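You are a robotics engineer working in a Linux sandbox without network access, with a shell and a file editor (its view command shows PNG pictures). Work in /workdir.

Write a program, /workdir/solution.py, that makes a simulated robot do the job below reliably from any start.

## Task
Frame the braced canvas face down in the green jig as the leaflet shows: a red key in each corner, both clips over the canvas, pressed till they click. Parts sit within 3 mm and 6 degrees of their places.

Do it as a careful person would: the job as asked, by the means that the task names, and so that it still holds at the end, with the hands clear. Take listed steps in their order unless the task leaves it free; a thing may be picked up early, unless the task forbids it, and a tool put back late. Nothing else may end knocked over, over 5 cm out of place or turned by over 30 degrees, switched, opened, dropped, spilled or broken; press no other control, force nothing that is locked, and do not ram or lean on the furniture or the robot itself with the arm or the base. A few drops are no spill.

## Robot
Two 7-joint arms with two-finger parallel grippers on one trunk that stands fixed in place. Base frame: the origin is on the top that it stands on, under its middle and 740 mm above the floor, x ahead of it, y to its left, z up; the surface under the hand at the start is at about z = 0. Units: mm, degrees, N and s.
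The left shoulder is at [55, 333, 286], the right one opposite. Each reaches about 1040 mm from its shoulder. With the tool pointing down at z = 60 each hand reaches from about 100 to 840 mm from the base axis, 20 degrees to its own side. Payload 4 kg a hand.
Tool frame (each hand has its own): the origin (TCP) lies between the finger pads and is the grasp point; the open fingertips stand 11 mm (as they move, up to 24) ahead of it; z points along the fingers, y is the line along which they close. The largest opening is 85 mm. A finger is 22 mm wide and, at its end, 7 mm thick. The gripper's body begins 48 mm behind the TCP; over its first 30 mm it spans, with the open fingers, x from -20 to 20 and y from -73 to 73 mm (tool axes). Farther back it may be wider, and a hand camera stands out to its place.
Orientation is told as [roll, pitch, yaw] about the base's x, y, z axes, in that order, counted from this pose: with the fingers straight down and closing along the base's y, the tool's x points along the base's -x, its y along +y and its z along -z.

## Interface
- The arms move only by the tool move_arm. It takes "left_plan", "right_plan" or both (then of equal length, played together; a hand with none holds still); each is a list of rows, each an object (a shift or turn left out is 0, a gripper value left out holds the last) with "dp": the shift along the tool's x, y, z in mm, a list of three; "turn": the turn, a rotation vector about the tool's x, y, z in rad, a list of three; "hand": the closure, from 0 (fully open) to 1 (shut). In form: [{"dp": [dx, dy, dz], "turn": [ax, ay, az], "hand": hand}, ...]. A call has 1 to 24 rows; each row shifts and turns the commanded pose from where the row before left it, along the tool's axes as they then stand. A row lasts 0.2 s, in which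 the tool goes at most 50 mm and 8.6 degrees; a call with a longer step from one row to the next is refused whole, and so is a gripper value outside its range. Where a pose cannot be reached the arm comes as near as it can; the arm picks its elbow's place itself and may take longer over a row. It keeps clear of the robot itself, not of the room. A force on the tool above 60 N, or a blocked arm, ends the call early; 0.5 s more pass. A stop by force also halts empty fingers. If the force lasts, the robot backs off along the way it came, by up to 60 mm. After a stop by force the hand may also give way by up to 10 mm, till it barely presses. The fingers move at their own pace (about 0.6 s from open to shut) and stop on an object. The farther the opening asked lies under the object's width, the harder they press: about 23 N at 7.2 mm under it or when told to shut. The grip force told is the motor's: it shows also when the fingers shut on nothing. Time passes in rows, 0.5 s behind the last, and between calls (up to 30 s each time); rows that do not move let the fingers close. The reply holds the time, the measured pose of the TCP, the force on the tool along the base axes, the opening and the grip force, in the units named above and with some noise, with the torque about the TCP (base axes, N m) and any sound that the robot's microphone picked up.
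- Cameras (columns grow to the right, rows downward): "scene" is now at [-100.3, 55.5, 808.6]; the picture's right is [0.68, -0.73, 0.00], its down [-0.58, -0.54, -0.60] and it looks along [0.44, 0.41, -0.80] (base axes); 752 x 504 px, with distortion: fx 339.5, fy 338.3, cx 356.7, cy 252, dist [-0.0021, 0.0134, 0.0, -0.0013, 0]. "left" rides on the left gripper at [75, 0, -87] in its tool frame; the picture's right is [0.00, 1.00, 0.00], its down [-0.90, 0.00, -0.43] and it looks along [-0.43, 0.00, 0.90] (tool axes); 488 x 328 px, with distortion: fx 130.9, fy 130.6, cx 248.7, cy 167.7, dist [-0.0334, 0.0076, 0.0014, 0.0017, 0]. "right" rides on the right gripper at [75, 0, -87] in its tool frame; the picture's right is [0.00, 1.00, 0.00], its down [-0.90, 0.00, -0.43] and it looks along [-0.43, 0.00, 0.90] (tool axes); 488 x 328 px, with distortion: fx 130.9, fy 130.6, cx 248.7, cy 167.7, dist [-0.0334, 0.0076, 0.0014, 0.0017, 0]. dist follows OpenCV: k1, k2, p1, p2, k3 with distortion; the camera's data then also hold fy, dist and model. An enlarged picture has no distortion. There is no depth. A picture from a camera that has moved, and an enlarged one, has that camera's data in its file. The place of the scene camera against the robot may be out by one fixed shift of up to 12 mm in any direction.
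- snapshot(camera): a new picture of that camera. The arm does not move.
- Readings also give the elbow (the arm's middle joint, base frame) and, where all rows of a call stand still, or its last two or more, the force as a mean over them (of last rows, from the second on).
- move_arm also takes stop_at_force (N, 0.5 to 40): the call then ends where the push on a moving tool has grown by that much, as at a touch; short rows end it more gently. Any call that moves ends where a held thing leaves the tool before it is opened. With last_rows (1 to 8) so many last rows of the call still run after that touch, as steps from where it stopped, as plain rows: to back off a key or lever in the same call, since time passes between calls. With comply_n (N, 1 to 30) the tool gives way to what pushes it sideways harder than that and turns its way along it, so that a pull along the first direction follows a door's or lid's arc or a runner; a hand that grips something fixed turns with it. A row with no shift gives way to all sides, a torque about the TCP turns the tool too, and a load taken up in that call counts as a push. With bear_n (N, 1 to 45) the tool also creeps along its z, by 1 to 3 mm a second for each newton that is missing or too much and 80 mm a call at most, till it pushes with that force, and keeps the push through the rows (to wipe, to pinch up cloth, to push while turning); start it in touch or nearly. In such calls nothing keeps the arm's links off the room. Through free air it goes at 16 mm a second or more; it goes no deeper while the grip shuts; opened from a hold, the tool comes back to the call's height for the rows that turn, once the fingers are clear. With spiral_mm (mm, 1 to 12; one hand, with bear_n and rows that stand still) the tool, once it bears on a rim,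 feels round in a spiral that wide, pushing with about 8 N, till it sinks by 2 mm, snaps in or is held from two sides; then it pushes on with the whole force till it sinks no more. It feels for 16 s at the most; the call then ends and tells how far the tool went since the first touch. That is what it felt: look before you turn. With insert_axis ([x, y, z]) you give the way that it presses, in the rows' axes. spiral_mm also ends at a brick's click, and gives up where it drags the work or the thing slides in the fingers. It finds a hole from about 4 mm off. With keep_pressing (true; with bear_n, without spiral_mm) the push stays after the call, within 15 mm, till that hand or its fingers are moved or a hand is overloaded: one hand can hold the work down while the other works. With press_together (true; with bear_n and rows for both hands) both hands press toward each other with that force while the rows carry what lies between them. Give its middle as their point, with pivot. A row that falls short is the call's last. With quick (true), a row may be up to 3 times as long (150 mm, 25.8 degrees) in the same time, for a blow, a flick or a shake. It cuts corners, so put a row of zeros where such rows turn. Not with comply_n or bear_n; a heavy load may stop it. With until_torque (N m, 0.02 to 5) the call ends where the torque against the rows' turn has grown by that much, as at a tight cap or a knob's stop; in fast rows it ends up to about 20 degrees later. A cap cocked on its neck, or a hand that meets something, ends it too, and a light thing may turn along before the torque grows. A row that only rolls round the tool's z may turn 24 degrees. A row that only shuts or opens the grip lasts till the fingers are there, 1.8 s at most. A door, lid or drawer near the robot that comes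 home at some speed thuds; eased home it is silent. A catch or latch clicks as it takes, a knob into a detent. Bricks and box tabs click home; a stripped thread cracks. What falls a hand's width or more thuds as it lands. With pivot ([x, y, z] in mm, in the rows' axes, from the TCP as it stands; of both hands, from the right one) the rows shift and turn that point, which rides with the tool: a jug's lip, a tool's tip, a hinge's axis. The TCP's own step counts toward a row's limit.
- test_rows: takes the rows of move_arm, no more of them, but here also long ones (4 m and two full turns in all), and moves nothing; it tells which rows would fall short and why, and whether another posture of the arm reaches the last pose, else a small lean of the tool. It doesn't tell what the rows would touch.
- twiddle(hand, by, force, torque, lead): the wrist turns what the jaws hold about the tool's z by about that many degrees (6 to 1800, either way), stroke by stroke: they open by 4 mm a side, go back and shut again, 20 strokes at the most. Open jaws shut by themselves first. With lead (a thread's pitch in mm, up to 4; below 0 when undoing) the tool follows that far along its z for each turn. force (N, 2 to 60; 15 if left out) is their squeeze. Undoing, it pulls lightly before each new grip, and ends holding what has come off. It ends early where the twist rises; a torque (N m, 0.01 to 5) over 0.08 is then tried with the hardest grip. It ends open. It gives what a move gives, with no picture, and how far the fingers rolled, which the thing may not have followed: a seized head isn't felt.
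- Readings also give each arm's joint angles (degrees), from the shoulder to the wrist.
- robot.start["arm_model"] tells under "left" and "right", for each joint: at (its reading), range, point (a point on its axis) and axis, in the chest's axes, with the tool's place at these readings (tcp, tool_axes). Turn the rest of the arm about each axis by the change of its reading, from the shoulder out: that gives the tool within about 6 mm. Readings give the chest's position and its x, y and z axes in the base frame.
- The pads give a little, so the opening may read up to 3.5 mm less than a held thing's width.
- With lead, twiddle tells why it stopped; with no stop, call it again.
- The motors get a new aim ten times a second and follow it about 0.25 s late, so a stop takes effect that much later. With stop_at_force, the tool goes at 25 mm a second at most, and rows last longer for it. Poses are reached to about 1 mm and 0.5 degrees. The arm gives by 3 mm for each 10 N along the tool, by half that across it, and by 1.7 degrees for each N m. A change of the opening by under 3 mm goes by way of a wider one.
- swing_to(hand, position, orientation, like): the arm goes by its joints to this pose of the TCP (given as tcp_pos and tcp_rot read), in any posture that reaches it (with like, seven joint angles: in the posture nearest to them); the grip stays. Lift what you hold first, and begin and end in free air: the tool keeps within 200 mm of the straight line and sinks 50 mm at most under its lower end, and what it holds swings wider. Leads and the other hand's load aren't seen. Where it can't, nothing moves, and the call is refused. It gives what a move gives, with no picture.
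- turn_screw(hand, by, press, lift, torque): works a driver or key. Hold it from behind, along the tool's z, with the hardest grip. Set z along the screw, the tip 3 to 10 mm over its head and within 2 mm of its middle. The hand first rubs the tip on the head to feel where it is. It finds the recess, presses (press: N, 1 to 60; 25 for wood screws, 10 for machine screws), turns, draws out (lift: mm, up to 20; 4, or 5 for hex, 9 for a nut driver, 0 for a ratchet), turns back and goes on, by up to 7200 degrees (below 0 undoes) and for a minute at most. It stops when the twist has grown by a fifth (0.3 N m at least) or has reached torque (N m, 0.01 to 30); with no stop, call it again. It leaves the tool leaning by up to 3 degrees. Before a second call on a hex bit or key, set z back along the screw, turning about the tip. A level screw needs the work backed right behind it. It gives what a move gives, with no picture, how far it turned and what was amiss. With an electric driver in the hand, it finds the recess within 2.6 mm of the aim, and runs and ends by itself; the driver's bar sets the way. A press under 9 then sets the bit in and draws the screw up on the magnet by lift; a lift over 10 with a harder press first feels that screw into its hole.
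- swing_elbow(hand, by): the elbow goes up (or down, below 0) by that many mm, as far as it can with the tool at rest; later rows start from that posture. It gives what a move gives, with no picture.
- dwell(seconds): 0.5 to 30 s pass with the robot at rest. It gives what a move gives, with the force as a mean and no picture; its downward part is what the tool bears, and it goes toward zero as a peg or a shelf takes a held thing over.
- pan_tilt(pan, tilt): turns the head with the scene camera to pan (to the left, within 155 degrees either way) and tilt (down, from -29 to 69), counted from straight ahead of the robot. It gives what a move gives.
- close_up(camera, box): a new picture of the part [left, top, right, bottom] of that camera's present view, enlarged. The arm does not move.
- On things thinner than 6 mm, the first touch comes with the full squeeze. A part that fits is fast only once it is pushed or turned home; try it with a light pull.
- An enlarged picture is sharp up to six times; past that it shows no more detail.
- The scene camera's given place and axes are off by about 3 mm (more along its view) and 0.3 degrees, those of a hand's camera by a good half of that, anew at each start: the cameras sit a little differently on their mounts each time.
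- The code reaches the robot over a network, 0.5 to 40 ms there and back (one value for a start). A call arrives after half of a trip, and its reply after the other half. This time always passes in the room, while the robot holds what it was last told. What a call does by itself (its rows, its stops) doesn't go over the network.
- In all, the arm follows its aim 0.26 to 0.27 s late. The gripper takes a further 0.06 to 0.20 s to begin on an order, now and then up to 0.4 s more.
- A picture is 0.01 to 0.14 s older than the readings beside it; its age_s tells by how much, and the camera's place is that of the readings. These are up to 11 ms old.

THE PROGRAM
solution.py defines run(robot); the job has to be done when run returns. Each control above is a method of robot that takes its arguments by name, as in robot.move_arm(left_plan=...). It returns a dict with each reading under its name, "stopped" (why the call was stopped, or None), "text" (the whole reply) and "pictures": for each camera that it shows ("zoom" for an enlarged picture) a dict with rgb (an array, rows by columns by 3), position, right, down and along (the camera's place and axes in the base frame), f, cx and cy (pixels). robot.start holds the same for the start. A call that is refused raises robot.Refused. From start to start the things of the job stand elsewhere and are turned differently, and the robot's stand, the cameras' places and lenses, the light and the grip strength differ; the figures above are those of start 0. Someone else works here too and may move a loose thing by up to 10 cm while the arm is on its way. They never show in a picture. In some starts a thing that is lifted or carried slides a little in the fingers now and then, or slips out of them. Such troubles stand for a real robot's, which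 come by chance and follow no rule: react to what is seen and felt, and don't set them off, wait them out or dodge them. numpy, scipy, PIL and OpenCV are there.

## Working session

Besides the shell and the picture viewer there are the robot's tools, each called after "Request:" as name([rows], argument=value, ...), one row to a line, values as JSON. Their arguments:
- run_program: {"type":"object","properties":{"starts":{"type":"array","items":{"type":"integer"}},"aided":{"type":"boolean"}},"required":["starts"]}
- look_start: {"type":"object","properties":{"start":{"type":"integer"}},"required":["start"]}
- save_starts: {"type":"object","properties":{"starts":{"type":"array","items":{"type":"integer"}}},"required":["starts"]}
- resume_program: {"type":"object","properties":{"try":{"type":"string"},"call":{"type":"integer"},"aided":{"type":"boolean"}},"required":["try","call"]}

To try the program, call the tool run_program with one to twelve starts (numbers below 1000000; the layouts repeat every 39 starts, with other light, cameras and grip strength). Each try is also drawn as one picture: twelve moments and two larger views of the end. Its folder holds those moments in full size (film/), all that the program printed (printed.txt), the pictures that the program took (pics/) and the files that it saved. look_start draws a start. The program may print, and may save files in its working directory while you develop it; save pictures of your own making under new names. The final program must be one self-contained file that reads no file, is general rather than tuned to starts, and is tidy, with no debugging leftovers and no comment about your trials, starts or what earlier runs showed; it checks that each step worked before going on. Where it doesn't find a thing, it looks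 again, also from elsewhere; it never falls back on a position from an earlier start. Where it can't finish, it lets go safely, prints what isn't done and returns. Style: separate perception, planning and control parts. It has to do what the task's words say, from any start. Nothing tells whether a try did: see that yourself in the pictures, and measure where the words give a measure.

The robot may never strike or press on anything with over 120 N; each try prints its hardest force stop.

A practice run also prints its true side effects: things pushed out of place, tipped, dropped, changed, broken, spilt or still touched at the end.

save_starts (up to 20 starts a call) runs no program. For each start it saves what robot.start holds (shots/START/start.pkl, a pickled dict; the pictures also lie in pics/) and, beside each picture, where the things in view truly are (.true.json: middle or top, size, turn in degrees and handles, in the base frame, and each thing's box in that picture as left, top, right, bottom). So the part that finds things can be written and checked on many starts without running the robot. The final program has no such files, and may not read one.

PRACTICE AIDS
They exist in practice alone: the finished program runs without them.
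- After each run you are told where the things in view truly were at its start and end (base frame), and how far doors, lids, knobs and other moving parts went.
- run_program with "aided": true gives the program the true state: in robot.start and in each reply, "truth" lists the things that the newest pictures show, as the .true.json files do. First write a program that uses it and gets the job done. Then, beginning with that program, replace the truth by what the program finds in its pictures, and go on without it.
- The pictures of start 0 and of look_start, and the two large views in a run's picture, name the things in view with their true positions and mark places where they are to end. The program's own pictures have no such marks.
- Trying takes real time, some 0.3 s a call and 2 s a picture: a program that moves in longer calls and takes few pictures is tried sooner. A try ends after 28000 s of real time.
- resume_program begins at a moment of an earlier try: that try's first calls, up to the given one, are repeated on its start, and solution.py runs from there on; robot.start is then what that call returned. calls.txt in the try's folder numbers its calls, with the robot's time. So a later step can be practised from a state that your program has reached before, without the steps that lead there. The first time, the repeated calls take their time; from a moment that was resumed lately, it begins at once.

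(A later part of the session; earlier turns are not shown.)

```bash
cd /workdir; cat src/00_head.py src/10_models.py
```

```text
"""Frames the braced canvas in the green jig, in the order of the leaflet.

Layout of this file: geometry, part models, perception, planning, control, the job.
Lengths are in mm and angles in radians; a pose is a 4 x 4 matrix.
"""
import itertools
import re
from contextlib import suppress
from dataclasses import dataclass, replace
from functools import cached_property, lru_cache

import cv2
import numpy as np
from scipy import fft, ndimage
from scipy.optimize import linprog
from scipy.sparse.csgraph import dijkstra
from scipy.spatial import ConvexHull
from scipy.spatial.distance import cdist
from scipy.spatial.transform import Rotation

DEG = np.pi / 180
UP = np.array([0.0, 0.0, 1.0])


class Trouble(Exception):
    """A step did not work out; the message tells why."""


class Hopeless(Trouble):
    """Trying again would not help."""


# ======================================================================================
# Geometry
# ======================================================================================

def rigid(shift=(0, 0, 0), turn=(0, 0, 0)):
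    """The pose with this shift and this rotation vector."""
    pose = np.eye(4)
    pose[:3, :3] = Rotation.from_rotvec(turn).as_matrix()
    pose[:3, 3] = shift
    return pose


def flat(x, y, z=0.0, yaw=0.0):
    """A level pose."""
    return rigid((x, y, z), (0, 0, yaw))


def shifted(pose, by):
    """The pose moved along the base axes."""
    return rigid(by) @ pose


def inverse(pose):
    return np.linalg.inv(pose)


def apply(pose, points):
    return np.asarray(points, float) @ pose[:3, :3].T + pose[:3, 3]


def place_of(pose):
    return pose[:3, 3]


def yaw_of(pose):
    return np.arctan2(pose[1, 0], pose[0, 0])


def turn_of(pose):
    return Rotation.from_matrix(pose[:3, :3]).as_rotvec()


def levelled(pose, z):
    return flat(pose[0, 3], pose[1, 3], z, yaw_of(pose))


def gap_between(a, b):
    """Distance and angle between two poses."""
    return norm(place_of(a) - place_of(b)), norm(turn_of(inverse(a) @ b))


def norm(vectors):
    return np.linalg.norm(vectors, axis=-1)


def unit(vectors):
    return vectors / np.maximum(norm(vectors), 1e-9)[..., None]


def wrap(angle):
    return (angle + np.pi) % (2 * np.pi) - np.pi


def at_height(outline, z):
    return np.c_[outline, np.full(len(outline), float(z))]


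def rectangle(x0, x1, y0, y1):
    x0, x1 = sorted((x0, x1))
    y0, y1 = sorted((y0, y1))
    return np.array([(x0, y0), (x1, y0), (x1, y1), (x0, y1)], float)


def circle(radius, x=0.0, y=0.0, corners=24):
    angles = np.arange(corners) * 2 * np.pi / corners
    return np.c_[x + radius * np.cos(angles), y + radius * np.sin(angles)]


def inset(outline, by):
    """An anticlockwise outline with each side moved inward."""
    along = unit(np.roll(outline, -1, 0) - outline)
    inward = np.c_[-along[:, 1], along[:, 0]]
    before = np.roll(inward, 1, 0)
    return outline + by * (inward + before) / (1 + (inward * before).sum(1))[:, None]


def prism(outline, z0, z1):
    return np.vstack([at_height(outline, z0), at_height(outline, z1)])


class Solid:
    """A convex body, kept as the planes that bound it."""

    def __init__(self, corners, planes=None):
        self.corners = np.asarray(corners, float)
        if planes is None:
            planes = np.unique(ConvexHull(self.corners).equations.round(5), axis=0)
        self.planes = planes

    def moved(self, pose):
        return Solid(apply(pose, self.corners), self.planes @ inverse(pose))

    def grown(self, by):
        return Solid(self.corners, self.planes - [0, 0, 0, by])

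    def points(self, spacing):
        """Points on the lines between the corners."""
        points = np.vstack([np.linspace(a, b, int(norm(b - a) / spacing) + 2)
                            for a, b in itertools.combinations(self.corners, 2)])
        _, kept = np.unique(np.round(points / spacing), axis=0, return_index=True)
        return np.vstack([self.corners, points[kept]])

    def distance(self, points):
        """A lower bound of the distance to the points; below 0 inside."""
        return (points @ self.planes[:, :3].T + self.planes[:, 3]).max(-1)

    def top(self, points):
        """How high the body reaches over each point; 0 beside it."""
        roof = self.planes[self.planes[:, 2] > 0.1]
        z = (-(points[:, :2] @ roof[:, :2].T + roof[:, 3]) / roof[:, 2]).min(1)
        return np.where(self.distance(np.c_[points[:, :2], z]) < 0.01, z, 0)

    def hides(self, points, eye):
        """Whether the body stands between each point and the eye."""
        start = points @ self.planes[:, :3].T + self.planes[:, 3]
        rate = (self.planes[:, :3] @ eye + self.planes[:, 3]) - start
        rate = np.where(np.abs(rate) < 1e-9, 1e-9, rate)
        crossing = -start / rate
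        enter = np.where(rate < 0, crossing, 0).max(1)
        leave = np.where(rate > 0, crossing, 1).min(1)
        return np.maximum(enter, 0) < np.minimum(leave, 1)


class Balls:
    """A body made of balls."""

    def __init__(self, centres, radii):
        self.centres = np.asarray(centres, float)
        self.radii = np.broadcast_to(radii, len(self.centres))

    @classmethod
    def along(cls, start, end, radius):
        count = int(2 * norm(np.subtract(end, start)) / radius) + 2
        return cls(np.linspace(start, end, count), radius)

    @classmethod
    def joined(cls, bodies):
        return cls(np.vstack([body.centres for body in bodies]), np.hstack([body.radii for body in bodies]))

    def distance(self, points):
        return (cdist(points.reshape(-1, 3), self.centres) - self.radii).min(1).reshape(points.shape[:-1])

    def hides(self, points, eye):
        rays, centres = points - eye, self.centres - eye
        length = norm(rays)[:, None]
        ahead = (rays / length) @ centres.T
        nearest = ahead.clip(0, length)
        return np.any((centres ** 2).sum(1) - 2 * nearest * ahead + nearest ** 2 < self.radii ** 2, 1)


class Shape:
    """What a camera sees of a thing (edges) and what it takes up (solids)."""

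    def __init__(self, cue, period=2 * np.pi):
        self.cue = cue                      # the colour measure in which its edges show
        self.period = period                # the turn about z after which it looks the same
        self.details = []                   # (point, radius): the places worth a close look
        self.telling = 1.0                  # the share of that radius within which its edges tell it from others
        self.plan = []                      # (outline, height): what it is sought by from above
        self.edges = np.zeros((0, 4, 3))    # two ends and the normals of the two faces
        self.sharp = np.zeros(0, bool)      # shows also where it is no part of the silhouette
        self.solids = []

    def add_edges(self, a, b, normal_a, normal_b, sharp):
        rows = np.stack(np.broadcast_arrays(a, b, normal_a, normal_b), 1)
        self.edges = np.concatenate([self.edges, rows])
        self.sharp = np.r_[self.sharp, np.full(len(rows), sharp)]

    def add_mark(self, outline, z, closed=True):
        """An outline on a face that looks up."""
        ring = at_height(outline, z)
        ends = (ring, np.roll(ring, -1, 0)) if closed else (ring[:-1], ring[1:])
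        self.add_edges(*ends, UP, UP, True)

    def add_loft(self, rings, sharp_rings=(), sharp_ribs=False):
        """The edges of a body through rings of corners, each anticlockwise about the way to the next."""
        first, last = (unit(np.cross(ring, np.roll(ring, -1, 0)).sum(0)) for ring in (rings[0], rings[-1]))
        sides = [unit(np.cross(np.roll(low, -1, 0) - low, high - low)) for low, high in zip(rings, rings[1:])]
        faces = [-first] + sides + [last]
        for i, ring in enumerate(rings):
            self.add_edges(ring, np.roll(ring, -1, 0), faces[i], faces[i + 1], i in sharp_rings)
        for low, high, side in zip(rings, rings[1:], sides):
            self.add_edges(low, high, np.roll(side, 1, 0), side, sharp_ribs)

    def add_tower(self, levels, sharp_rings=()):
        """A convex body through (outline, height) levels, from the bottom up."""
        rings = [at_height(outline, z) for outline, z in levels]
        self.add_loft(rings, sharp_rings)
        self.solids.append(Solid(np.vstack(rings)))

    def toppled(self, middle, *turns):
        """The same thing as it lies after these turns, with its point `middle` over the origin."""
        pose = rigid(-np.array(middle))
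        for turn in turns:
            pose = rigid(turn=np.multiply(turn, DEG)) @ pose
        pose = shifted(pose, -self.corners_at(pose)[:, 2].min() * UP)
        shape = Shape(self.cue, self.period)
        shape.edges = np.concatenate([apply(pose, self.edges[:, :2]), self.edges[:, 2:] @ pose[:3, :3].T], 1)
        shape.sharp, shape.solids = self.sharp, self.solids_at(pose)
        shape.details = [(apply(pose, point), radius) for point, radius in self.details]
        if self.small:
            shape.plan = [(corners[ConvexHull(corners[:, :2]).vertices, :2], corners[:, 2].mean().round())
                          for corners in (solid.corners for solid in shape.solids)]
        else:
            upper = [np.linspace(a, b, int(abs(b[2] - a[2]) / 18) + 2) for a, b, *normals in shape.edges
                     if max(normal[2] for normal in normals) > 0.6 and norm(b[:2] - a[:2]) > 30]
            shape.plan = [(np.array([a[:2], b[:2]]), 5.5 * round((a[2] + b[2]) / 11))
                          for edge in upper for a, b in zip(edge, edge[1:])]
        return shape

    @cached_property
    def radius(self):
        return norm(self.corners_at(np.eye(4))[:, :2]).max()

    @property
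    def small(self):
        """Whether it has to be seen enlarged to be sure of it."""
        return self.radius < 50

    @property
    def like_turns(self):
        """The turns about z after which it looks the same."""
        return [flat(0, 0, 0, yaw) for yaw in np.arange(0, 2 * np.pi, self.period)]

    @cached_property
    def skin(self):
        """Points all over the shape, no more than a few mm apart."""
        return np.vstack([solid.points(self.radius / 10 + 2) for solid in self.solids])

    @cached_property
    def core(self):
        """Points well inside the shape, as many in each of its solids."""
        ends = [(solid.corners.mean(0), solid.corners[np.linspace(0, len(solid.corners) - 1, 8).astype(int)])
                for solid in self.solids]
        return np.vstack([middle + share * (corners - middle) for middle, corners in ends for share in (0.3, 0.6)])

    @cached_property
    def halo(self):
        """Points on the ground around the shape."""
        corners, outward = self.corners_at(np.eye(4))[:, :2], circle(7, corners=20)
        return at_height(corners[(outward @ corners.T).argmax(1)] + outward, 0)

    def gap_between(self, a, b):
        """Distance and turn between two level poses, leaving out turns after which it looks the same."""
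        repeats = 2 * np.pi / self.period
        return norm(place_of(a) - place_of(b)), abs(wrap(repeats * (yaw_of(a) - yaw_of(b)))) / repeats

    def solids_at(self, pose):
        return [solid.moved(pose) for solid in self.solids]

    def corners_at(self, pose):
        return apply(pose, np.vstack([solid.corners for solid in self.solids]))


# ======================================================================================
# Part models. Each part's origin is on its underside, with z up as it lies in the frame.
# ======================================================================================

BOARD_HALF = (147.4, 121.5)     # the jig's board; x runs along the long mouldings
BOARD_TOP = 12.0
NEST_HALF = (124.9, 99.7)       # the inner faces of its corner blocks
BLOCK_WIDTH, BLOCK_REACH, BLOCK_HEIGHT = 14.0, 40.0, 12.7
BLOCK_BEVEL = (2.0, 3.6)        # inward, downward
SCREW_X, SCREW_RADIUS = 139.0, 4.0

FRAME_HALF = (123.9, 98.5)      # half the lengths of the long and the short mouldings
MOULDING_WIDTH, MOULDING_HEIGHT = 34.0, 22.0
FRAME_TOP = BOARD_TOP + MOULDING_HEIGHT
LIP_WIDTH, LIP_HEIGHT = 7.0, 6.5
POCKET_ALONG = 24.0             # from the tip of a mitre to the middle of its pocket
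POCKET = (11.2, 7.0, 4.0)       # reach from the mitre, half width there, half width at the mitre
POCKET_DEPTH = 15.5
PIN_Y, PIN_RADIUS, PIN_HEIGHT = 3.0, 2.5, 7.0

KEY = (10.9, 6.1, 3.35)         # half length, half width at the ends, half width at the waist
KEY_HEIGHT = 15.0
KEY_BEVEL = (1.2, 2.2)          # inward, along the height; it is the same either way up

CANVAS_HALF, CANVAS_HEIGHT = (88.9, 63.5), 14.8
CANVAS_BAR, BRACE_WIDTH, CLOTH = 20.0, 17.8, 1.0

CLIP_RADIUS, CLIP_HEIGHT, CLIP_BEVEL, HOLE_RADIUS = 7.75, 15.6, 0.45, 2.8
TONGUE = (30.4, 5.7, 2.0)       # reach along y, half width, thickness

LEAFLET = (210.0, 145.0, 265.0, 193.0)      # half width, lean of the top edge, height, depth

QUADRANTS = ((1, 1), (-1, 1), (-1, -1), (1, -1))


def jig_shape():
    shape = Shape("green", np.pi)
    (bx, by), (nx, ny) = BOARD_HALF, NEST_HALF
    board = rectangle(-bx, bx, -by, by)
    shape.add_tower([(board, 0), (board, BOARD_TOP)])
    shape.plan = [(board, BOARD_TOP)]
    shape.details = [((sx * nx, sy * ny, BOARD_TOP), 48) for sx, sy in QUADRANTS]
    top = BOARD_TOP + BLOCK_HEIGHT
    for sx, sy in QUADRANTS:
        across = rectangle(sx * nx, sx * (nx + BLOCK_WIDTH),
                           sy * (ny - BLOCK_REACH), sy * (ny + BLOCK_WIDTH))
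        along = rectangle(sx * (nx - BLOCK_REACH), sx * nx, sy * ny, sy * (ny + BLOCK_WIDTH))
        for block in (across, along):
            shape.add_tower([(block, BOARD_TOP), (block, top - BLOCK_BEVEL[1]),
                             (inset(block, BLOCK_BEVEL[0]), top)])
    for x in (-SCREW_X, SCREW_X):
        shape.add_mark(circle(SCREW_RADIUS, x, corners=16), BOARD_TOP + 0.3)
    return shape


def mitred(half_length, width):
    """Outline of a moulding whose outer face is at y = -MOULDING_WIDTH / 2."""
    y = -MOULDING_WIDTH / 2
    return np.array([(-half_length, y), (half_length, y),
                     (half_length - width, y + width), (width - half_length, y + width)])


def moulding_shape(half_length, with_pin):
    shape = Shape("gold")
    body = mitred(half_length, MOULDING_WIDTH)
    foot = mitred(half_length, MOULDING_WIDTH + LIP_WIDTH)
    reach, wide, narrow = POCKET
    along, inward = np.array([-1, 1]) / 2 ** 0.5, np.array([-1, -1]) / 2 ** 0.5
    pocket = np.array([body[1] + (POCKET_ALONG + a) * along + b * inward
                       for a, b in ((-narrow, 0), (-wide, reach), (wide, reach), (narrow, 0))])
    end = np.vstack([body[1], pocket, body[2]])
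    top = np.vstack([end, end[::-1] * [-1, 1]])
    shape.add_mark(top, MOULDING_HEIGHT)
    shape.plan = [(top, MOULDING_HEIGHT)]
    shape.details = [((s * (half_length - 20), 0, MOULDING_HEIGHT), 38) for s in (-1, 1)]
    shape.telling = 0.44
    shape.solids += [Solid(prism(body, 0, MOULDING_HEIGHT)), Solid(prism(foot, 0, LIP_HEIGHT))]
    if with_pin:
        pin = circle(PIN_RADIUS, 0, PIN_Y, corners=8)
        shape.solids.append(Solid(prism(pin, MOULDING_HEIGHT, MOULDING_HEIGHT + PIN_HEIGHT)))
    return shape


def rolled_moulding(upright, angle):
    """A moulding that has rolled from its back toward its outer side by an angle. It is set up again toward -y."""
    outer, inner, lip = -MOULDING_WIDTH / 2, MOULDING_WIDTH / 2, MOULDING_WIDTH / 2 + LIP_WIDTH
    profile = np.array([(outer, 0), (lip, 0), (lip, LIP_HEIGHT), (inner, LIP_HEIGHT),
                        (inner, MOULDING_HEIGHT), (outer, MOULDING_HEIGHT)])
    reach = upright.solids[0].corners[:, 0].max() - (profile[:, 0] - outer)
    shape = Shape(upright.cue)
    shape.add_loft([np.c_[-reach, profile], np.c_[reach, profile]], (0, 1), True)
    shape.solids = upright.solids
    shape.details = [((x, 0, MOULDING_HEIGHT / 2), radius) for (x, _, _), radius in upright.details]
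    middle = (0, LIP_WIDTH / 2, MOULDING_HEIGHT / 2)
    return shape.toppled(middle, (0, 180, 0), (angle, 0, 0), (0, 0, 180 if angle < -45 else 0))


def key_shape():
    shape = Shape("red", np.pi)
    a, b, c = KEY
    bow = np.array([(a, -b), (a, b), (0, c), (-a, b), (-a, -b), (0, -c)])
    face, bevel = inset(bow, KEY_BEVEL[0]), KEY_BEVEL[1]
    levels = [(face, 0), (bow, bevel), (bow, KEY_HEIGHT - bevel), (face, KEY_HEIGHT)]
    shape.add_loft([at_height(outline, z) for outline, z in levels])
    shape.plan = [(bow, KEY_HEIGHT / 2)]
    shape.details = [((0, 0, KEY_HEIGHT), 26)]
    for wing in ([0, 1, 2, 5], [2, 3, 4, 5]):
        shape.solids.append(Solid(np.vstack([at_height(o[wing], z) for o, z in levels])))
    return shape


def canvas_shape():
    shape = Shape("any", np.pi)
    (cx, cy), bar, brace = CANVAS_HALF, CANVAS_BAR, BRACE_WIDTH / 2
    outer, inner = rectangle(-cx, cx, -cy, cy), rectangle(bar - cx, cx - bar, bar - cy, cy - bar)
    shape.plan = [(outline, CANVAS_HEIGHT) for outline in
                  (outer, inner, rectangle(-brace, brace, bar - cy, cy - bar))]
    shape.details = [((sx * (cx - bar), sy * (cy - bar), CANVAS_HEIGHT), 45) for sx, sy in QUADRANTS]
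    shape.add_mark(outer, CANVAS_HEIGHT)
    shape.add_mark(inner, CANVAS_HEIGHT)
    shape.solids.append(Solid(prism(outer, 0, CLOTH)))
    shape.solids.append(Solid(prism(rectangle(-brace, brace, -cy, cy), 0, CANVAS_HEIGHT)))
    for s in (-1, 1):
        shape.add_mark(np.array([(s * brace, bar - cy), (s * brace, cy - bar)]), CANVAS_HEIGHT, False)
        for outline in (rectangle(s * cx, s * (cx - bar), -cy, cy),
                        rectangle(-cx, cx, s * cy, s * (cy - bar))):
            shape.solids.append(Solid(prism(outline, 0, CANVAS_HEIGHT)))
    return shape


def clip_shape():
    shape = Shape("dark")
    knob = circle(CLIP_RADIUS, corners=32)
    shape.add_tower([(knob, 0), (knob, CLIP_HEIGHT - CLIP_BEVEL), (inset(knob, CLIP_BEVEL), CLIP_HEIGHT)], (2,))
    reach, half, thickness = TONGUE
    tongue = rectangle(-half, half, 4, reach)
    x, y, z = shape.edges[:, :2].mean(1).T
    apart = (np.abs(x) > half) | (y < 0) | (z > 0)      # from where the knob runs on into the tongue
    shape.edges, shape.sharp = shape.edges[apart], shape.sharp[apart]
    shape.add_tower([(tongue, 0.3), (tongue, thickness)])
    hole = at_height(circle(HOLE_RADIUS, corners=16), 0)
    shape.add_edges(hole, np.roll(hole, -1, 0), -UP, -UP, True)
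    shape.plan = [(knob, CLIP_HEIGHT), (rectangle(-half, half, CLIP_RADIUS, reach), thickness)]
    shape.details = [((0, 10, 5), 32)]
    return shape


def leaflet_shape():
    """A board that leans back, away from its foot edge along x, with a prop behind it."""
    shape = Shape("any")
    half, lean, height, depth = LEAFLET
    face = np.array([(-half, 0, 0), (half, 0, 0), (half, lean, height), (-half, lean, height)])
    normal = unit(np.array([0, -height, lean]))
    shape.add_edges(face, np.roll(face, -1, 0), normal, normal, True)
    shape.solids.append(Solid(np.vstack([face, (-half, depth, 0), (half, depth, 0)])))
    return shape


JIG, STANDING_LEAFLET = jig_shape(), leaflet_shape()
SHAPES = {"long moulding": moulding_shape(FRAME_HALF[0], True),
          "short moulding": moulding_shape(FRAME_HALF[1], False),
          "canvas": canvas_shape(), "key": key_shape(), "clip": clip_shape()}
MOULDINGS = ("long moulding", "short moulding")

# Toppled parts. A quarter turn about y that lifts their +x end sets them up again, or a step toward it.
KEY_MIDDLE, CLIP_MIDDLE = (0, 0, KEY_HEIGHT / 2), (0, 0, CLIP_HEIGHT / 2)
KEY_ON_SIDE = SHAPES["key"].toppled(KEY_MIDDLE, (0, 0, 90), (0, 90, 0))
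KEY_ON_END = SHAPES["key"].toppled(KEY_MIDDLE, (0, 90, 0))
CLIPS_ON_SIDE = [SHAPES["clip"].toppled(CLIP_MIDDLE, (0, 0, yaw), (0, 90, 0)) for yaw in (-3.7, 183.7)]
CLIP_ON_TOP, CLIP_TIPPED = (SHAPES["clip"].toppled(CLIP_MIDDLE, (0, 180, 0), (0, 0, -90), (0, tip, 0))
                            for tip in (0, 28))     # the second rests on its tongue too
ROLLED = {kind: [rolled_moulding(SHAPES[kind], angle) for angle in angles]
          for kind, angles in (("long moulding", (90, 20, -30, -65.7)), ("short moulding", (90, 0, -65.7)))}
TOPPLED = {"key": [KEY_ON_SIDE, KEY_ON_END], "clip": CLIPS_ON_SIDE + [CLIP_ON_TOP, CLIP_TIPPED], **ROLLED}
LIES = {kind: [shape] + TOPPLED.get(kind, []) for kind, shape in SHAPES.items()}


def frame_places():
    """For each kind of part, in the order of the leaflet, its places in the jig."""
    x, y = np.subtract(FRAME_HALF, MOULDING_WIDTH / 2)
    key_x, key_y = np.subtract(FRAME_HALF, POCKET_ALONG / 2 ** 0.5)
    long_ones = [flat(0, -y, BOARD_TOP), flat(0, y, BOARD_TOP, np.pi)]
    return {"long moulding": long_ones,
            "short moulding": [flat(s * x, 0, BOARD_TOP, s * np.pi / 2) for s in (-1, 1)],
            "key": [flat(sx * key_x, sy * key_y, FRAME_TOP - POCKET_DEPTH, -sx * sy * np.pi / 4)
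                    for sx, sy in QUADRANTS],
            "canvas": [flat(0, 0, BOARD_TOP + LIP_HEIGHT)],
            "clip": [pose @ flat(0, PIN_Y, MOULDING_HEIGHT) for pose in long_ones]}


PLACES = frame_places()
CARRIERS = {"key": 2, "canvas": 4, "clip": 1}       # on how many mouldings a part rests

# The gripper, in the tool frame.
FULL_OPENING = 85.3
PAD_HALF_WIDTH, PAD_THICKNESS, PAD_LENGTH = 11.0, 7.0, 38.0


def fingertip(opening):
    """How far the fingertips stand ahead of the TCP; they ride on a parallel linkage."""
    return np.sqrt(57.15 ** 2 - (opening / 2 - 4.9) ** 2) - 32.9


@lru_cache(maxsize=None)
def gripper_solids(opening):
    """The body, the palm, and each finger's pad, back and links."""
    tip, inner = fingertip(opening), opening / 2
    solids = [Solid(prism(rectangle(-38, 38, -43, 43), -142, -62)),
              Solid(prism(rectangle(-20, 20, -30, 30), -62, -48))]
    for s in (-1, 1):
        def slice_at(z, half, y0, y1):
            return at_height(rectangle(-half, half, s * y0, s * y1), z)
        root = tip - PAD_LENGTH
        solids += [
            Solid(np.vstack([slice_at(z, PAD_HALF_WIDTH, inner, inner + PAD_THICKNESS)
                             for z in (root, tip)])),
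            Solid(np.vstack([slice_at(z, 8, inner + 2, inner + 15) for z in (root, tip - 7)])),
            Solid(np.vstack([slice_at(root + 4, 19, inner, inner + 18),
                             slice_at(root - 18, 19, max(inner - 18, 0), inner + 34),
                             slice_at(-62, 19, 0, 66 + opening / 12),
                             slice_at(-85, 19, 0, 66 + opening / 12)]))]
    return solids
```

```bash
cd /workdir; cat src/30_search.py src/35_world.py
```

```text
# ======================================================================================
# Perception, part 2: searching the table from above
# ======================================================================================

class Chart:
    """A grid over a level area, onto which views are laid."""

    def __init__(self, frame, low, high, cell):
        self.frame, self.cell = frame @ flat(*low), cell
        self.size = np.ceil(np.subtract(high, low) / cell).astype(int)

    def points(self, cells, z):
        return apply(self.frame, at_height(np.asarray(cells) * self.cell, z))

    def laid(self, view, image, z):
        """The image of a view as seen from above at height z, and how much each cell of it counts."""
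        to_camera = inverse(view.pose) @ self.frame @ flat(0, 0, z) @ np.diag([self.cell, self.cell, 1, 1])
        lens = np.array([(view.focal[0], 0, view.centre[0]), (0, view.focal[1], view.centre[1]), (0, 0, 1)])
        coarse = np.maximum(self.size // 6, 2)
        axes = [(np.arange(n) + 0.5) * size / n - 0.5 for n, size in zip(coarse, self.size)]
        points = self.points(np.stack(np.meshgrid(*axes), -1).reshape(-1, 2), z)
        seen = view.sees(points, border=3)
        if not seen.any():
            return None, None
        detail = self.cell * view.focal[0] / norm(points - view.eye)
        blur = 0.4 * np.median(detail[seen])
        image = cv2.warpPerspective(cv2.GaussianBlur(image, (0, 0), blur), lens @ to_camera[:3, [0, 1, 3]],
                                    tuple(self.size), flags=cv2.INTER_LINEAR | cv2.WARP_INVERSE_MAP,
                                    borderMode=cv2.BORDER_REPLICATE)
        weight = (seen * np.minimum(detail, 1) ** 2).reshape(coarse[::-1]).astype(np.float32)
        return image.reshape(*self.size[::-1], -1), cv2.resize(weight, tuple(self.size))

    def edges(self, views, cue, z, blur):
        """The edge field of all views together, as complex numbers."""
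        total, weights = np.zeros((*self.size[::-1], 2), np.float32), np.float32(1e-3)
        for view in views:
            image, weight = self.laid(view, view.cue(cue), z)
            if image is not None:
                x, y, w, h = cv2.boundingRect((weight > 0).astype(np.uint8))
                part = np.s_[y:y + h, x:x + w]
                total[part] += weight[part][..., None] * edge_field(image[part], blur, weight[part] > 0)
                weights = weights + weight
        return (total[..., 0] + 1j * total[..., 1]) / weights

    def matches(self, shape, views, count, z=0.0):
        """The level poses, best first, at which the shape's plan agrees with the edges in the views."""
        radius = max(norm(outline).max() for outline, _ in shape.plan)
        padded = [fft.next_fast_len(int(n + radius / self.cell)) for n in self.size[::-1]]
        layers = {}
        for outline, height in shape.plan:
            layers.setdefault(height, []).append(along_outline(outline, self.cell))
        layers = [(fft.fft2(self.edges(views, shape.cue, z + height, 1.2), padded), *np.hstack(parts))
                  for height, parts in layers.items()]
        total = sum(len(places) for _, places, _ in layers)
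        best, best_yaw = np.full(padded, -1, np.float32), np.zeros(padded, np.float32)
        for yaw in np.linspace(0, shape.period, int(shape.period * radius / self.cell / 2.5), endpoint=False):
            spectrum = 0
            for edges, places, directions in layers:
                cells, stencil = places * np.exp(1j * yaw) / self.cell, np.zeros(padded, np.complex64)
                np.add.at(stencil, (np.round(cells.imag).astype(int), np.round(cells.real).astype(int)),
                          -(directions * np.exp(1j * yaw)) ** 2)
                spectrum = spectrum + edges * fft.fft2(stencil).conj()
            score = fft.ifft2(spectrum).real / total
            best_yaw[score > best] = yaw
            best = np.maximum(best, score)
        return self.peaks(best[:self.size[1], :self.size[0]].copy(), best_yaw, radius, count, z)

    def peaks(self, scores, yaws, radius, count, z):
        """(score, pose) of the best cells. Each one lowers those in line with it, which share its long edges."""
        found = []
        for _ in range(count):
            row, column = np.unravel_index(np.argmax(scores), scores.shape)
            pose = flat(column * self.cell, row * self.cell, z, yaws[row, column])
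            found.append((float(scores[row, column]), self.frame @ pose))
            ends = (apply(pose, [(-radius, 0, 0), (radius, 0, 0)])[:, :2] / self.cell).astype(int).tolist()
            scores[cv2.line(np.zeros(scores.shape, np.uint8), *ends, 1, int(24 / self.cell)) > 0] *= 0.8
            cv2.circle(scores, (int(column), int(row)), int(16 / self.cell), -1, -1)
        return found


def along_outline(outline, spacing):
    """Places and directions along a closed outline, as complex numbers."""
    ring = np.r_[outline, outline[:1]] @ [1, 1j]
    run = np.r_[0, np.cumsum(np.abs(np.diff(ring)))]
    at = np.arange(spacing / 2, run[-1], spacing)
    sides = np.diff(ring)[np.searchsorted(run, at) - 1]
    return np.array([np.interp(at, run, ring), sides / np.abs(sides)])


# ======================================================================================
# Perception, part 3: what is known of the table
# ======================================================================================

TABLE_RIGHT = 680.0     # how far to the right of the jig its parts are sought
OWN_RIGHT = 440.0       # up to where nothing of other people's work lies
LOW_RIGHT = 610.0       # up to where nothing tall stands
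DOUBT = 8.0             # by how much a wall or the leaflet may be nearer than it seems
TOLERANCE = (3.0, 6 * DEG)      # how far from its place a part may sit
CLOSE_FIT = (2.6, 4 * DEG)      # the same, less what the pictures may be out by
TABLE = Solid(prism(rectangle(-3000, 3000, -3000, 3000), -100, 0))


@dataclass(eq=False)
class Part:
    kind: str
    shape: Shape            # upright or toppled
    pose: np.ndarray
    place: int = None       # which of its kind's places it has been fitted to
    rough: bool = True      # not yet measured from near by
    wear: int = 0           # the tries at it so far, which give other parts and other grasps their turn

    @property
    def toppled(self):
        return self.shape is not SHAPES[self.kind]

    @property
    def rolled(self):
        """Whether it is a toppled moulding."""
        return self.shape in ROLLED.get(self.kind, ())

    @property
    def worn(self):
        """Whether it has been tried so often that its looks from the hand above it count for less than touch."""
        return self.wear > 3

    @property
    def astray(self):
        return is_astray(self.shape, self.pose)

    def solids(self):
        return self.shape.solids_at(self.pose)


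def is_astray(shape, pose):
    """Whether a part is toppled or lies on something."""
    return shape not in SHAPES.values() or pose[2, 3] > 1


def overlaps(shape, pose, bodies):
    core = apply(pose, shape.skin * [0.7, 0.5, 0] + 3 * UP)
    return any(body.distance(core).min() <= 0 for body in bodies)


def settled(shape, pose, solids):
    """How a part comes to rest on the table and the solids if it is let down over the pose."""
    level = levelled(pose, 0)
    points = shape.skin * np.r_[1 - 2.5 / np.abs(shape.skin[:, :2]).max(0), 1]
    lifts = np.max([solid.top(apply(level, points)) for solid in [TABLE, *solids]], 0) - points[:, 2]
    if lifts.max() < 0.1:
        return level
    # The lowest plane that lifts each point enough: its height, and its slopes split by their sign.
    terms = np.c_[np.ones(len(points)), points[:, :2], -points[:, :2]]
    plane = linprog([1] + [1.5] * 4, -terms, -lifts, bounds=[(0, None)] + [(0, 0.5)] * 4).x
    along_x, along_y = np.arctan(plane[1:3] - plane[3:])
    return level @ rigid(plane[0] * UP, (along_y, -along_x, 0))


class World:
    """The jig's frame has x to the right and y toward the leaflet; the walls are square to it."""

    def __init__(self, mounts):
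        self.mounts = mounts    # the robot's fixed parts
        self.jig = self.leaflet = None
        self.left = self.front = self.back = None
        self.parts = []         # those that lie somewhere
        self.clicked = set()    # the places of clips that have clicked onto their pins

    def loose(self, kind):
        return [part for part in self.parts if part.kind == kind and part.place is None]

    def fitted(self, *kinds):
        return [part for part in self.parts if part.kind in kinds and part.place is not None]

    def missing(self, kind):
        return len(PLACES[kind]) - len(self.loose(kind)) - len(self.fitted(kind))

    def open_places(self, kind):
        return sorted(set(range(len(PLACES[kind]))) - {part.place for part in self.fitted(kind)})

    def next_kind(self):
        return next(filter(self.open_places, PLACES), None)

    def nominal(self, kind, place):
        return self.jig @ PLACES[kind][place]

    def in_place(self, part, place, limits=CLOSE_FIT):
        gap = part.shape.gap_between(part.pose, self.nominal(part.kind, place))
        return np.all(np.less(gap, limits)) and not part.toppled

    def is_fast(self, part, place):
        """Whether the frame would come up with the part: a clip that has clicked, or the canvas under one."""
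        held = place in self.clicked if part.kind == "clip" else part.kind == "canvas" and bool(self.clicked)
        return held and self.in_place(part, place, (8, np.inf))

    def may_stay(self, part, place):
        """Whether a part is to be left in a place; a clip only once it has clicked."""
        return self.is_fast(part, place) or part.kind != "clip" and self.in_place(part, place)

    def has_twin(self, kind, pose):
        """Whether a part of the kind is known to lie there already; one key may lie on another that is fitted."""
        known = self.loose(kind) if kind == "key" else self.loose(kind) + self.fitted(kind)
        return any(norm(part.pose[:2, 3] - pose[:2, 3]) < 14 for part in known)

    def carriers(self, kind, place):
        """The mouldings that a part rests on in its place."""
        point = place_of(self.nominal(kind, place))
        mouldings = self.fitted(*MOULDINGS)
        return sorted(mouldings, key=lambda part: part.solids()[0].distance(point))[:CARRIERS.get(kind, 0)]

    def seat(self, kind, place):
        """A place, moved along with the mouldings that it is on."""
        pose = self.nominal(kind, place)
        moves = [inverse(pose) @ part.pose @ inverse(self.nominal(part.kind, part.place)) @ pose
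                 for part in self.carriers(kind, place)] or [np.eye(4)]
        x, y, yaw = np.mean([(move[0, 3], move[1, 3], yaw_of(move)) for move in moves], 0)
        return pose @ flat(x, y, 0, yaw)

    def things(self, without=None, near=None, within=np.inf):
        """The solids of the jig and the parts; with `near`, of those about that point."""
        bodies = [(JIG, self.jig)] + [(part.shape, part.pose) for part in self.parts if part is not without]
        solids = [solid for shape, pose in bodies for solid in shape.solids_at(pose)]
        return [solid for solid in solids if near is None or solid.distance(near) < within]

    def crowded_out(self, shape, pose):
        """The known parts that cannot be where they were seen if a part lies at the pose."""
        return [part for part in self.parts if overlaps(shape, pose, part.solids())]

    def has_room(self, shape, pose):
        """Whether a part could lie at the pose. A large one may have pushed small loose ones aside."""
        return not overlaps(shape, pose, JIG.solids_at(self.jig) + self.fixtures()) and all(
            part.shape.small and not shape.small and part.place is None for part in self.crowded_out(shape, pose))

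    def leaflet_solids(self):
        return [] if self.leaflet is None else STANDING_LEAFLET.solids_at(self.leaflet)

    def fixtures(self):
        return self.leaflet_solids() + self.mounts

    def furniture(self):
        """The walls, the leaflet, and room on the right for other people's work and a leaflet leaning behind it."""
        def box(x0, x1, y0, y1, height, lean=0.0):
            foot, top = rectangle(x0, x1, y0, y1), rectangle(x0, x1, y0 + lean, y1)
            return Solid(np.vstack([at_height(foot, 0), at_height(top, height)])).moved(self.jig)
        far = 3000
        right = max([LOW_RIGHT] + [(inverse(self.jig) @ part.pose)[0, 3] + 110 for part in self.parts])
        bodies = self.leaflet_solids() + [box(-far, self.left, -far, far, far), box(-far, far, self.back, far, far)]
        return [body.grown(DOUBT) for body in bodies] + [box(right, far, self.front, self.back, 160),
                                                         box(right + 30, far, 60, self.back, 280, LEAFLET[1])]

    def height(self):
        """How high the jig and the parts stand."""
        return max([FRAME_TOP] + [part.shape.corners_at(part.pose)[:, 2].max() for part in self.parts])

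    def table_points(self, spacing=16.0):
        x, y = np.meshgrid(np.arange(self.left + spacing, TABLE_RIGHT, spacing),
                           np.arange(self.front + spacing, self.back, spacing))
        return apply(self.jig, np.c_[x.ravel(), y.ravel(), np.zeros(x.size)])

    def thickest(self, points, radius):
        """Which of the points make up the largest crowd; those beside the jig count most."""
        weights = np.exp(-norm((apply(inverse(self.jig), points) - (-100, -40, 0)) / (620, 300, 1)) ** 4)
        crowd = cdist(points[::len(points) // 300 + 1], points) < radius
        return crowd[np.argmax(crowd @ weights)]

    def move_all(self, change):
        """Moves what was seen so far by a level change of pose."""
        self.jig, self.leaflet = change @ self.jig, change @ self.leaflet
        for part in self.parts:
            part.pose = change @ part.pose

    def chart_over(self, points, margin, cell):
        local = apply(inverse(self.jig), points)[:, :2]
        low = np.maximum(local.min(0) - margin, (self.left, self.front))
        return Chart(self.jig, low, np.minimum(local.max(0) + margin, (TABLE_RIGHT, self.back)), cell)
```

```bash
cd /workdir; cat src/60_planning.py | head -330
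```

```text
# ======================================================================================
# Planning, part 2: free postures, and routes between them
# ======================================================================================

HOVER = 75.0            # how high over the table a part's underside is carried
LOOSE_HEIGHT = MOULDING_HEIGHT + PIN_HEIGHT
LINK_SLACK, HAND_SLACK = 20.0, 6.0
SWING_SLACK = 18.0      # how much further the hand and its load keep from the furniture on their way
SIGHT_LINE = unit(np.array([0, -0.2, 1]))      # in a hand camera's axes: clear of the fingers


@dataclass
class Load:
    """A part in the fingers."""
    part: Part
    grasp: "Grasp"
    in_tool: np.ndarray     # the part's pose in the tool frame, as last measured
    goal: "Goal"
    tries: int = 2          # how often it may still be offered to a place before it has to be taken anew


class Space:
    """The room that one arm has, with its fingers at an opening and with what they hold."""

    def __init__(self, world, chain, other_arm, opening=50.0, load=None):
        self.chain, self.load = chain, load
        self.furniture = world.furniture()
        self.bodies = Balls.joined([MAST, other_arm])
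        self.floor = world.height() + 8
        self.jig = Solid(prism(rectangle(*np.outer(BOARD_HALF, (-1, 1)).ravel()), 0, self.floor)).moved(world.jig)
        self.in_tool = finger_balls(opening)
        if load:
            points = np.vstack([solid.points(30) for solid in load.part.shape.solids_at(load.in_tool)])
            self.in_tool = np.vstack([self.in_tool, np.c_[points, np.zeros(len(points))]])

    def clearance(self, postures, at_work=False):
        """How much room each posture has to spare; at work, the fingers may go in among the things."""
        centres, radii = self.chain.balls(postures, self.in_tool)
        room = self.bodies.distance(centres)
        room[:, FOREARM:] = np.minimum(room[:, FOREARM:], self.chain.column().distance(centres[:, FOREARM:]))
        to_furniture = np.min([body.distance(centres) for body in self.furniture], 0)
        if at_work:
            room = np.min([room, centres[..., 2] - LOOSE_HEIGHT, self.jig.distance(centres)], 0)
            room[:, PALM:] = np.inf
        else:
            room = np.minimum(room, centres[..., 2] - self.floor)
            to_furniture[:, HAND:] -= SWING_SLACK
        room = np.minimum(room, to_furniture)
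        upper_arm = norm(centres[:, HAND:, None] - centres[:, None, :ELBOW]) - radii[:ELBOW]
        room[:, HAND:] = np.minimum(room[:, HAND:], upper_arm.min(2))
        slack = np.where(np.arange(len(radii)) < HAND, LINK_SLACK, HAND_SLACK)
        return (room - radii - slack)[:, SHOULDER:].min(1)

    def is_free(self, postures):
        return self.chain.within_range(postures, 4 * DEG) & (self.clearance(postures) > 0)

    def strain(self, postures, room):
        """A cost for being cramped, near a joint's limit or stretched out."""
        to_limit = np.minimum(postures - self.chain.low, self.chain.high - postures).min(1)
        return (np.maximum(1 - room / 25, 0) + np.maximum(1 - to_limit / (10 * DEG), 0)
                + 2 * np.maximum(1 - postures[:, 3] / (35 * DEG), 0) + 0.4 * np.abs(postures[:, [2, 4]]).max(1))

    def stances(self, pose, lift=0.0, onward=()):
        """Free postures `lift` above a tool pose, and their costs. From them the tool can go down and shift onward."""
        hover = shifted(pose, lift * UP)
        above = self.chain.postures(hover) if pose[2, 2] < -0.4 and not self.chain.is_refused(hover) else []
        if not len(above):
            return np.zeros((0, 7)), np.zeros(0)
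        postures, room, good = above, self.clearance(above, True), True
        for target in [pose] + [shifted(pose, shift) for shift in onward]:
            postures, miss = self.chain.settle(postures, target)
            room = np.minimum(room, self.clearance(postures, True))
            good = good & (room > 0) & (miss < 1) & self.chain.within_range(postures, 3 * DEG)
        return above[good], np.maximum(self.strain(above, room), self.strain(postures, room))[good]

    def upright(self, tools):
        """Where the top of the load, or the back of the empty hand, points."""
        return tools[:, :3, :3] @ (self.load.in_tool[:3, 2] if self.load else -UP)

    def passable(self, start, end, gently):
        """Whether the joints can go evenly from one posture to the other; gently is level and low."""
        path = np.linspace(start, end, int(np.abs(end - start).max() / (2.5 * DEG)) + 3)
        tools = self.chain.tools(path)
        places = tools[:, :3, 3]
        chord = places[-1] - places[0]
        share = ((places - places[0]) @ chord / max(chord @ chord, 1)).clip(0, 1)
        heights, lean = places[:, 2], np.arccos(self.upright(tools)[:, 2].clip(-1, 1))
        if norm(places - places[0] - share[:, None] * chord).max() > 160 or heights.min() < min(heights[[0, -1]]) - 35:
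            return False
        if gently and (heights.max() > max(heights[[0, -1]]) + 30 or lean.max() > max(lean[[0, -1]]) + 12 * DEG):
            return False
        room = self.clearance(path)
        leaving = [room[i] + 0.15 * norm(places - places[i]) for i in (0, -1)]
        return np.all(room > np.minimum(np.min(leaving, 0), 0) - 3)

    def waypoints(self, start, end, count, gently, random):
        """Free postures scattered about the way between two others, many of them upright."""
        share, spread = random.uniform(0.05, 0.95, (count, 1)), random.uniform(0, 0.8, (count, 1)) ** 2
        scattered = start + share * (end - start) + spread * random.normal(size=(count, 7))
        tools = self.chain.tools(scattered)
        up = self.upright(tools)
        righting = unit(np.cross(up, UP)) * np.arccos(up[:, 2:].clip(-1, 1))
        tools[:, :3, :3] = Rotation.from_rotvec(righting).as_matrix() @ tools[:, :3, :3]
        heights = self.chain.tools(np.array([start, end]))[:, 2, 3]
        rise = (20 if gently else 350) * random.uniform(size=count) ** 3
        tools[:, 2, 3] = np.interp(share[:, 0], (0, 1), heights) + rise
        postures, miss = self.chain.settle(scattered, tools, 6)
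        postures = np.vstack([postures[miss < 30], scattered[:0 if gently else count // 2]])
        return postures[self.is_free(postures)]

    def route(self, start, end, known, random, detour=False):
        """The postures to swing through, perhaps some known ones, and at last `end`; None if there is no way."""
        for gently, count, known_count in ((bool(self.load), 120, 0), (bool(self.load), 300, 8), (False, 300, 8)):
            if not detour and self.passable(start, end, gently):
                return [end]
            between = self.waypoints(start, end, count, gently, random)
            way = self.shortest_way(np.vstack([start, end, between, *known[:known_count]]), gently)
            if way:
                return way
        return self.explore(start, end, random)

    def shortest_way(self, nodes, gently):
        """The way from the first of some postures to the second, through at least one of the others."""
        lengths, free = cdist(nodes, nodes, "chebyshev") + 0.1 * cdist(nodes, nodes) + 0.3, set()
        lengths[0, 1] = lengths[1, 0] = np.inf
        for _ in range(500):
            _, onward = dijkstra(lengths, indices=1, return_predecessors=True)
            if onward[0] < 0:
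                break
            way = [0]
            while way[-1] != 1:
                way.append(onward[way[-1]])
            for leg in set(zip(way, way[1:])) - free:
                if self.passable(*nodes[list(leg)], gently):
                    free.add(leg)
                else:
                    lengths[leg] = lengths[leg[::-1]] = np.inf
            if free.issuperset(zip(way, way[1:])):
                return list(nodes[way[1:]])
        return None

    def explore(self, start, end, random):
        """Finds a way through a tight spot by growing trees of short swings from both ends till they meet."""
        trees = [[start]], [[end]]
        for turn in range(3000):
            own, other = trees[turn % 2], trees[1 - turn % 2]
            target = start + random.uniform() * (end - start) + random.normal(0, 0.9, 7)
            branch = own[norm(np.array([way[-1] for way in own]) - target).argmin()]
            step = branch[-1] + random.uniform(0.1, 0.8) * unit(target - branch[-1])
            if self.is_free(step) and self.passable(branch[-1], step, False):
                own.append(branch + [step])
                back = other[norm(np.array([way[-1] for way in other]) - step).argmin()]
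                if self.passable(step, back[-1], False):
                    way = own[-1] + back[::-1]
                    return self.shortened(way[::-1] if turn % 2 else way)
        return None

    def shortened(self, way):
        """Those postures after the first of a free way that cannot be skipped."""
        if len(way) == 1:
            return []
        last = max(i for i in range(1, len(way)) if i == 1 or self.passable(way[0], way[i], False))
        return [way[last]] + self.shortened(way[last:])


def travel(starts, ends):
    """The cost of going from each of some postures to each of some others."""
    return 0.4 * cdist(np.atleast_2d(starts), np.atleast_2d(ends), "chebyshev")


def resting_posture(world, chain, other_chain):
    """Upright, with the hand high up and turned away from the other arm as far as the walls allow."""
    outward = -np.sign(chain.shoulder[1])
    postures = np.array([(outward * swing, -8, 0, 62, 0, 100, 0) for swing in (40, 25, 10, -5, -20, -35, -50)]) * DEG
    room = Space(world, chain, other_chain.column()).clearance(postures)
    return postures[np.argmax(np.minimum(room, 30))]


# ======================================================================================
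# Planning, part 3: grasps, transfers and places to look from
# ======================================================================================

@dataclass
class Grip:
    """How a shape is taken."""
    lows: list          # (height of the fingertips over the part's underside, cost)
    top: float          # up to where the pads touch it
    ways: list          # (turn of the hand against the part in degrees, width between the pads, cost)
    offsets: list       # (along the pads, cost)
    tilt: float = 0.0   # of the hand toward the part's +y, in degrees; the other measures are tilted with it
    aside: float = 0.0  # of the hand along that y
    roll: float = 0.0   # how far a toppled moulding is then turned toward its -y side, in degrees
    pitch: float = 72.0     # how far a toppled key or clip is turned up, in degrees; it falls the rest of the way


def either_way(*offsets):
    return [(0, 0)] + [(sign * offset, cost) for offset, cost in offsets for sign in (-1, 1)]


def across(width, cost=0.0):
    return [(yaw, width, cost) for yaw in (0, 180)]


def lengthwise(width, cost=0.0):
    return [(yaw, width, cost) for yaw in (-90, 90)]


def rolling_grip(shape, tilt, depth, roll):
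    """Across, and only `depth` down the sides, so that the lower finger stays off the table when the hand turns."""
    _, y, z = apply(rigid(turn=(tilt * DEG, 0, 0)), np.vstack([solid.corners for solid in shape.solids[:2]])).T
    low = min(z[side * y > (side * y).max() - 0.5].max() for side in (-1, 1)) - depth
    return Grip([(low, 0)], z.max(), across(np.ptp(y)), ALONG_MOULDING, tilt, (y.min() + y.max()) / 2, roll)


ALONG_MOULDING = either_way((22, 0.8), (44, 2.3))
MOULDING_GRIP = Grip([(9.5, 0), (BOARD_TOP + 3, 2.75)], MOULDING_HEIGHT, across(MOULDING_WIDTH), ALONG_MOULDING)
KNOB = 2 * CLIP_RADIUS
TO_CAMERA = [(-4, 0), (2, 1)]       # offsets that keep the pads off the table when a part is turned up
RISKY = 20.0                        # the cost of a grasp that is only tried when nothing else is left
GRIPS = {
    SHAPES["long moulding"]: MOULDING_GRIP,
    SHAPES["short moulding"]: MOULDING_GRIP,
    **{shape: rolling_grip(shape, *way) for shape, way in zip(
        ROLLED["long moulding"] + ROLLED["short moulding"],
        ((0, 11, 50), (0, 5.5, 43), (30, 6.5, 50), (24.3, 11, 70), (0, 11, 50), (15, 5.5, 61), (24.3, 11, 70)))},
    SHAPES["canvas"]: Grip([(5, 0)], CANVAS_HEIGHT, lengthwise(BRACE_WIDTH), either_way((15, 0.5))),
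    SHAPES["key"]: Grip([(4.8, 0), (10, RISKY)], KEY_HEIGHT, lengthwise(2 * KEY[0]) + across(2 * KEY[1], 2.5),
                        either_way((6, 4))),
    KEY_ON_SIDE: Grip([(3, 0)], 2 * KEY[1], across(2 * KEY[0]) + lengthwise(KEY_HEIGHT, 1), TO_CAMERA),
    KEY_ON_END: Grip([(3, 0)], 2 * KEY[0], across(2 * KEY[1]) + lengthwise(KEY_HEIGHT, 1), TO_CAMERA),
    SHAPES["clip"]: Grip([(5.5, 0)], CLIP_HEIGHT, [(yaw - 90, KNOB, abs(yaw) / 120) for yaw in range(-150, 181, 30)],
                         either_way((6, 4))),
    CLIP_ON_TOP: Grip([(3, 0), (9.5, 2)], CLIP_HEIGHT, across(KNOB), TO_CAMERA),
    CLIP_TIPPED: Grip([(3, 0), (9.5, 2)], CLIP_HEIGHT, across(KNOB), TO_CAMERA, pitch=90),
    **{shape: Grip([(3, 0), (5.5, 2)], KNOB, across(KNOB) + lengthwise(CLIP_HEIGHT, 2), either_way((8.5, 0), (11, 1)))
       for shape in CLIPS_ON_SIDE}}
LEANS = (0, 12, -12, 24, -24, 36, -36, 48, 60)      # above 0 the camera is on the upper side
SWEEP = 45.0            # how far the opening hand draws a rolled moulding on, so that it trips over
TURNING_HEIGHT = 14.0   # how far over the table such turns end
FINGER_MARGIN = 2.5
COLUMN_LIMITS = (59.5, 54.0)    # how near the robot lets the pads, and the rest of a gripper, come to a column's axis
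RELEASE_PLAY = 8.0      # how much wider than the part the fingers open to let go of it


@dataclass(eq=False)
class Grasp:
    tool: np.ndarray    # the tool's pose in the part's frame
    width: float        # of the part between the pads; 0 if the closed fingers only press on it
    opening: float      # on the way down
    cost: float


@dataclass(eq=False)
class Goal:
    pose: np.ndarray
    place: int = None   # None for a free spot on the table


@dataclass
class Transfer:
    cost: float
    side: str
    part: Part
    grasp: Grasp
    posture: np.ndarray     # hovering over the part
    goal: Goal


def pads_over(turned, opening, low, top):
    """The tool pose whose pads reach down to `low`, with what they cover below `top` about the z axis."""
    x, z = np.meshgrid(np.linspace(-PAD_HALF_WIDTH, PAD_HALF_WIDTH, 23), fingertip(opening) - np.arange(PAD_LENGTH))
    pad = apply(turned, np.c_[x.ravel(), np.zeros(x.size), z.ravel()])
    rise = low - pad[:, 2].min()
    x, y, _ = pad[pad[:, 2] + rise <= top].mean(0)
    return shifted(turned, (-x, -y, rise))


def leaning(yaw, lean):
    """The hand, turned about the vertical and leaning about its closing line, in degrees."""
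    return flat(0, 0, 0, yaw * DEG) @ TOOL_DOWN @ rigid(turn=(0, lean * DEG, 0))


@lru_cache(maxsize=None)
def grasps(shape):
    """All grasps of a shape, the best first."""
    grip, found = GRIPS[shape], []
    for (yaw, width, way_cost), (offset, offset_cost), (low, low_cost), lean in itertools.product(
            grip.ways, grip.offsets, grip.lows, LEANS):
        tool = shifted(pads_over(leaning(yaw, lean), width, low, grip.top), offset * flat(0, 0, 0, yaw * DEG)[:3, 0])
        tool = rigid(turn=(-grip.tilt * DEG, 0, 0)) @ shifted(tool, (0, grip.aside, 0))
        cost = way_cost + offset_cost + low_cost + (abs(lean) / 15) ** 1.5
        found += [Grasp(tool, width, width + 18, cost), Grasp(tool, width, width + 9, cost + 0.5)]
    return sorted(found, key=lambda grasp: grasp.cost)


@lru_cache(maxsize=None)
def touches(shape):
    """Ways to set the closed fingers on top of a shape, a little above it; beside the pin, if it has one."""
    height = max(solid.corners[:, 2].max() for solid in shape.solids[:2]) + FINGER_MARGIN + 0.5
    spots = (-25, 25) if shape is SHAPES["long moulding"] else (0,)
    found = []
    for x, yaw, lean, aside in itertools.product(spots, range(0, 360, 15), LEANS, (0, -4, 4)):
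        tool = shifted(pads_over(leaning(yaw, lean), 0, height, height + 0.5), (x, 0, 0)) @ flat(0, aside)
        found.append(Grasp(tool, 0, 0, abs(lean) / 12 + abs(aside) / 2))
    return sorted(found, key=lambda grasp: grasp.cost)


@lru_cache(maxsize=None)
def footprint(shape):
    """Points over the table that a part takes up with the fingers, and with the hand if that is to roll it over."""
    corners = shape.corners_at(np.eye(4))
    bodies = [Solid(corners), Solid(prism(circle(grasps(shape)[0].opening / 2 + 12, corners=8), 0, 1))]
    if GRIPS[shape].roll:
        bodies += [Solid(np.vstack([corners, corners - (0, SWEEP + 15, 0)])),
                   Solid(prism(rectangle(-60, 60, -190, 0), 0, 1))]
    points = np.vstack([body.points(6) for body in bodies]) * (1, 1, 0)
    return points[np.unique(np.round(points / 12), axis=0, return_index=True)[1]]


def is_on_edge(part, pose):
    """Whether this is the pose in which a toppled moulding is held to be tripped over."""
    return part.rolled and pose[2, 1] > 0.6


def sweep_from(pose):
    """The level shift that trips it over."""
    return -SWEEP * levelled(pose, 0)[:3, 1]
```

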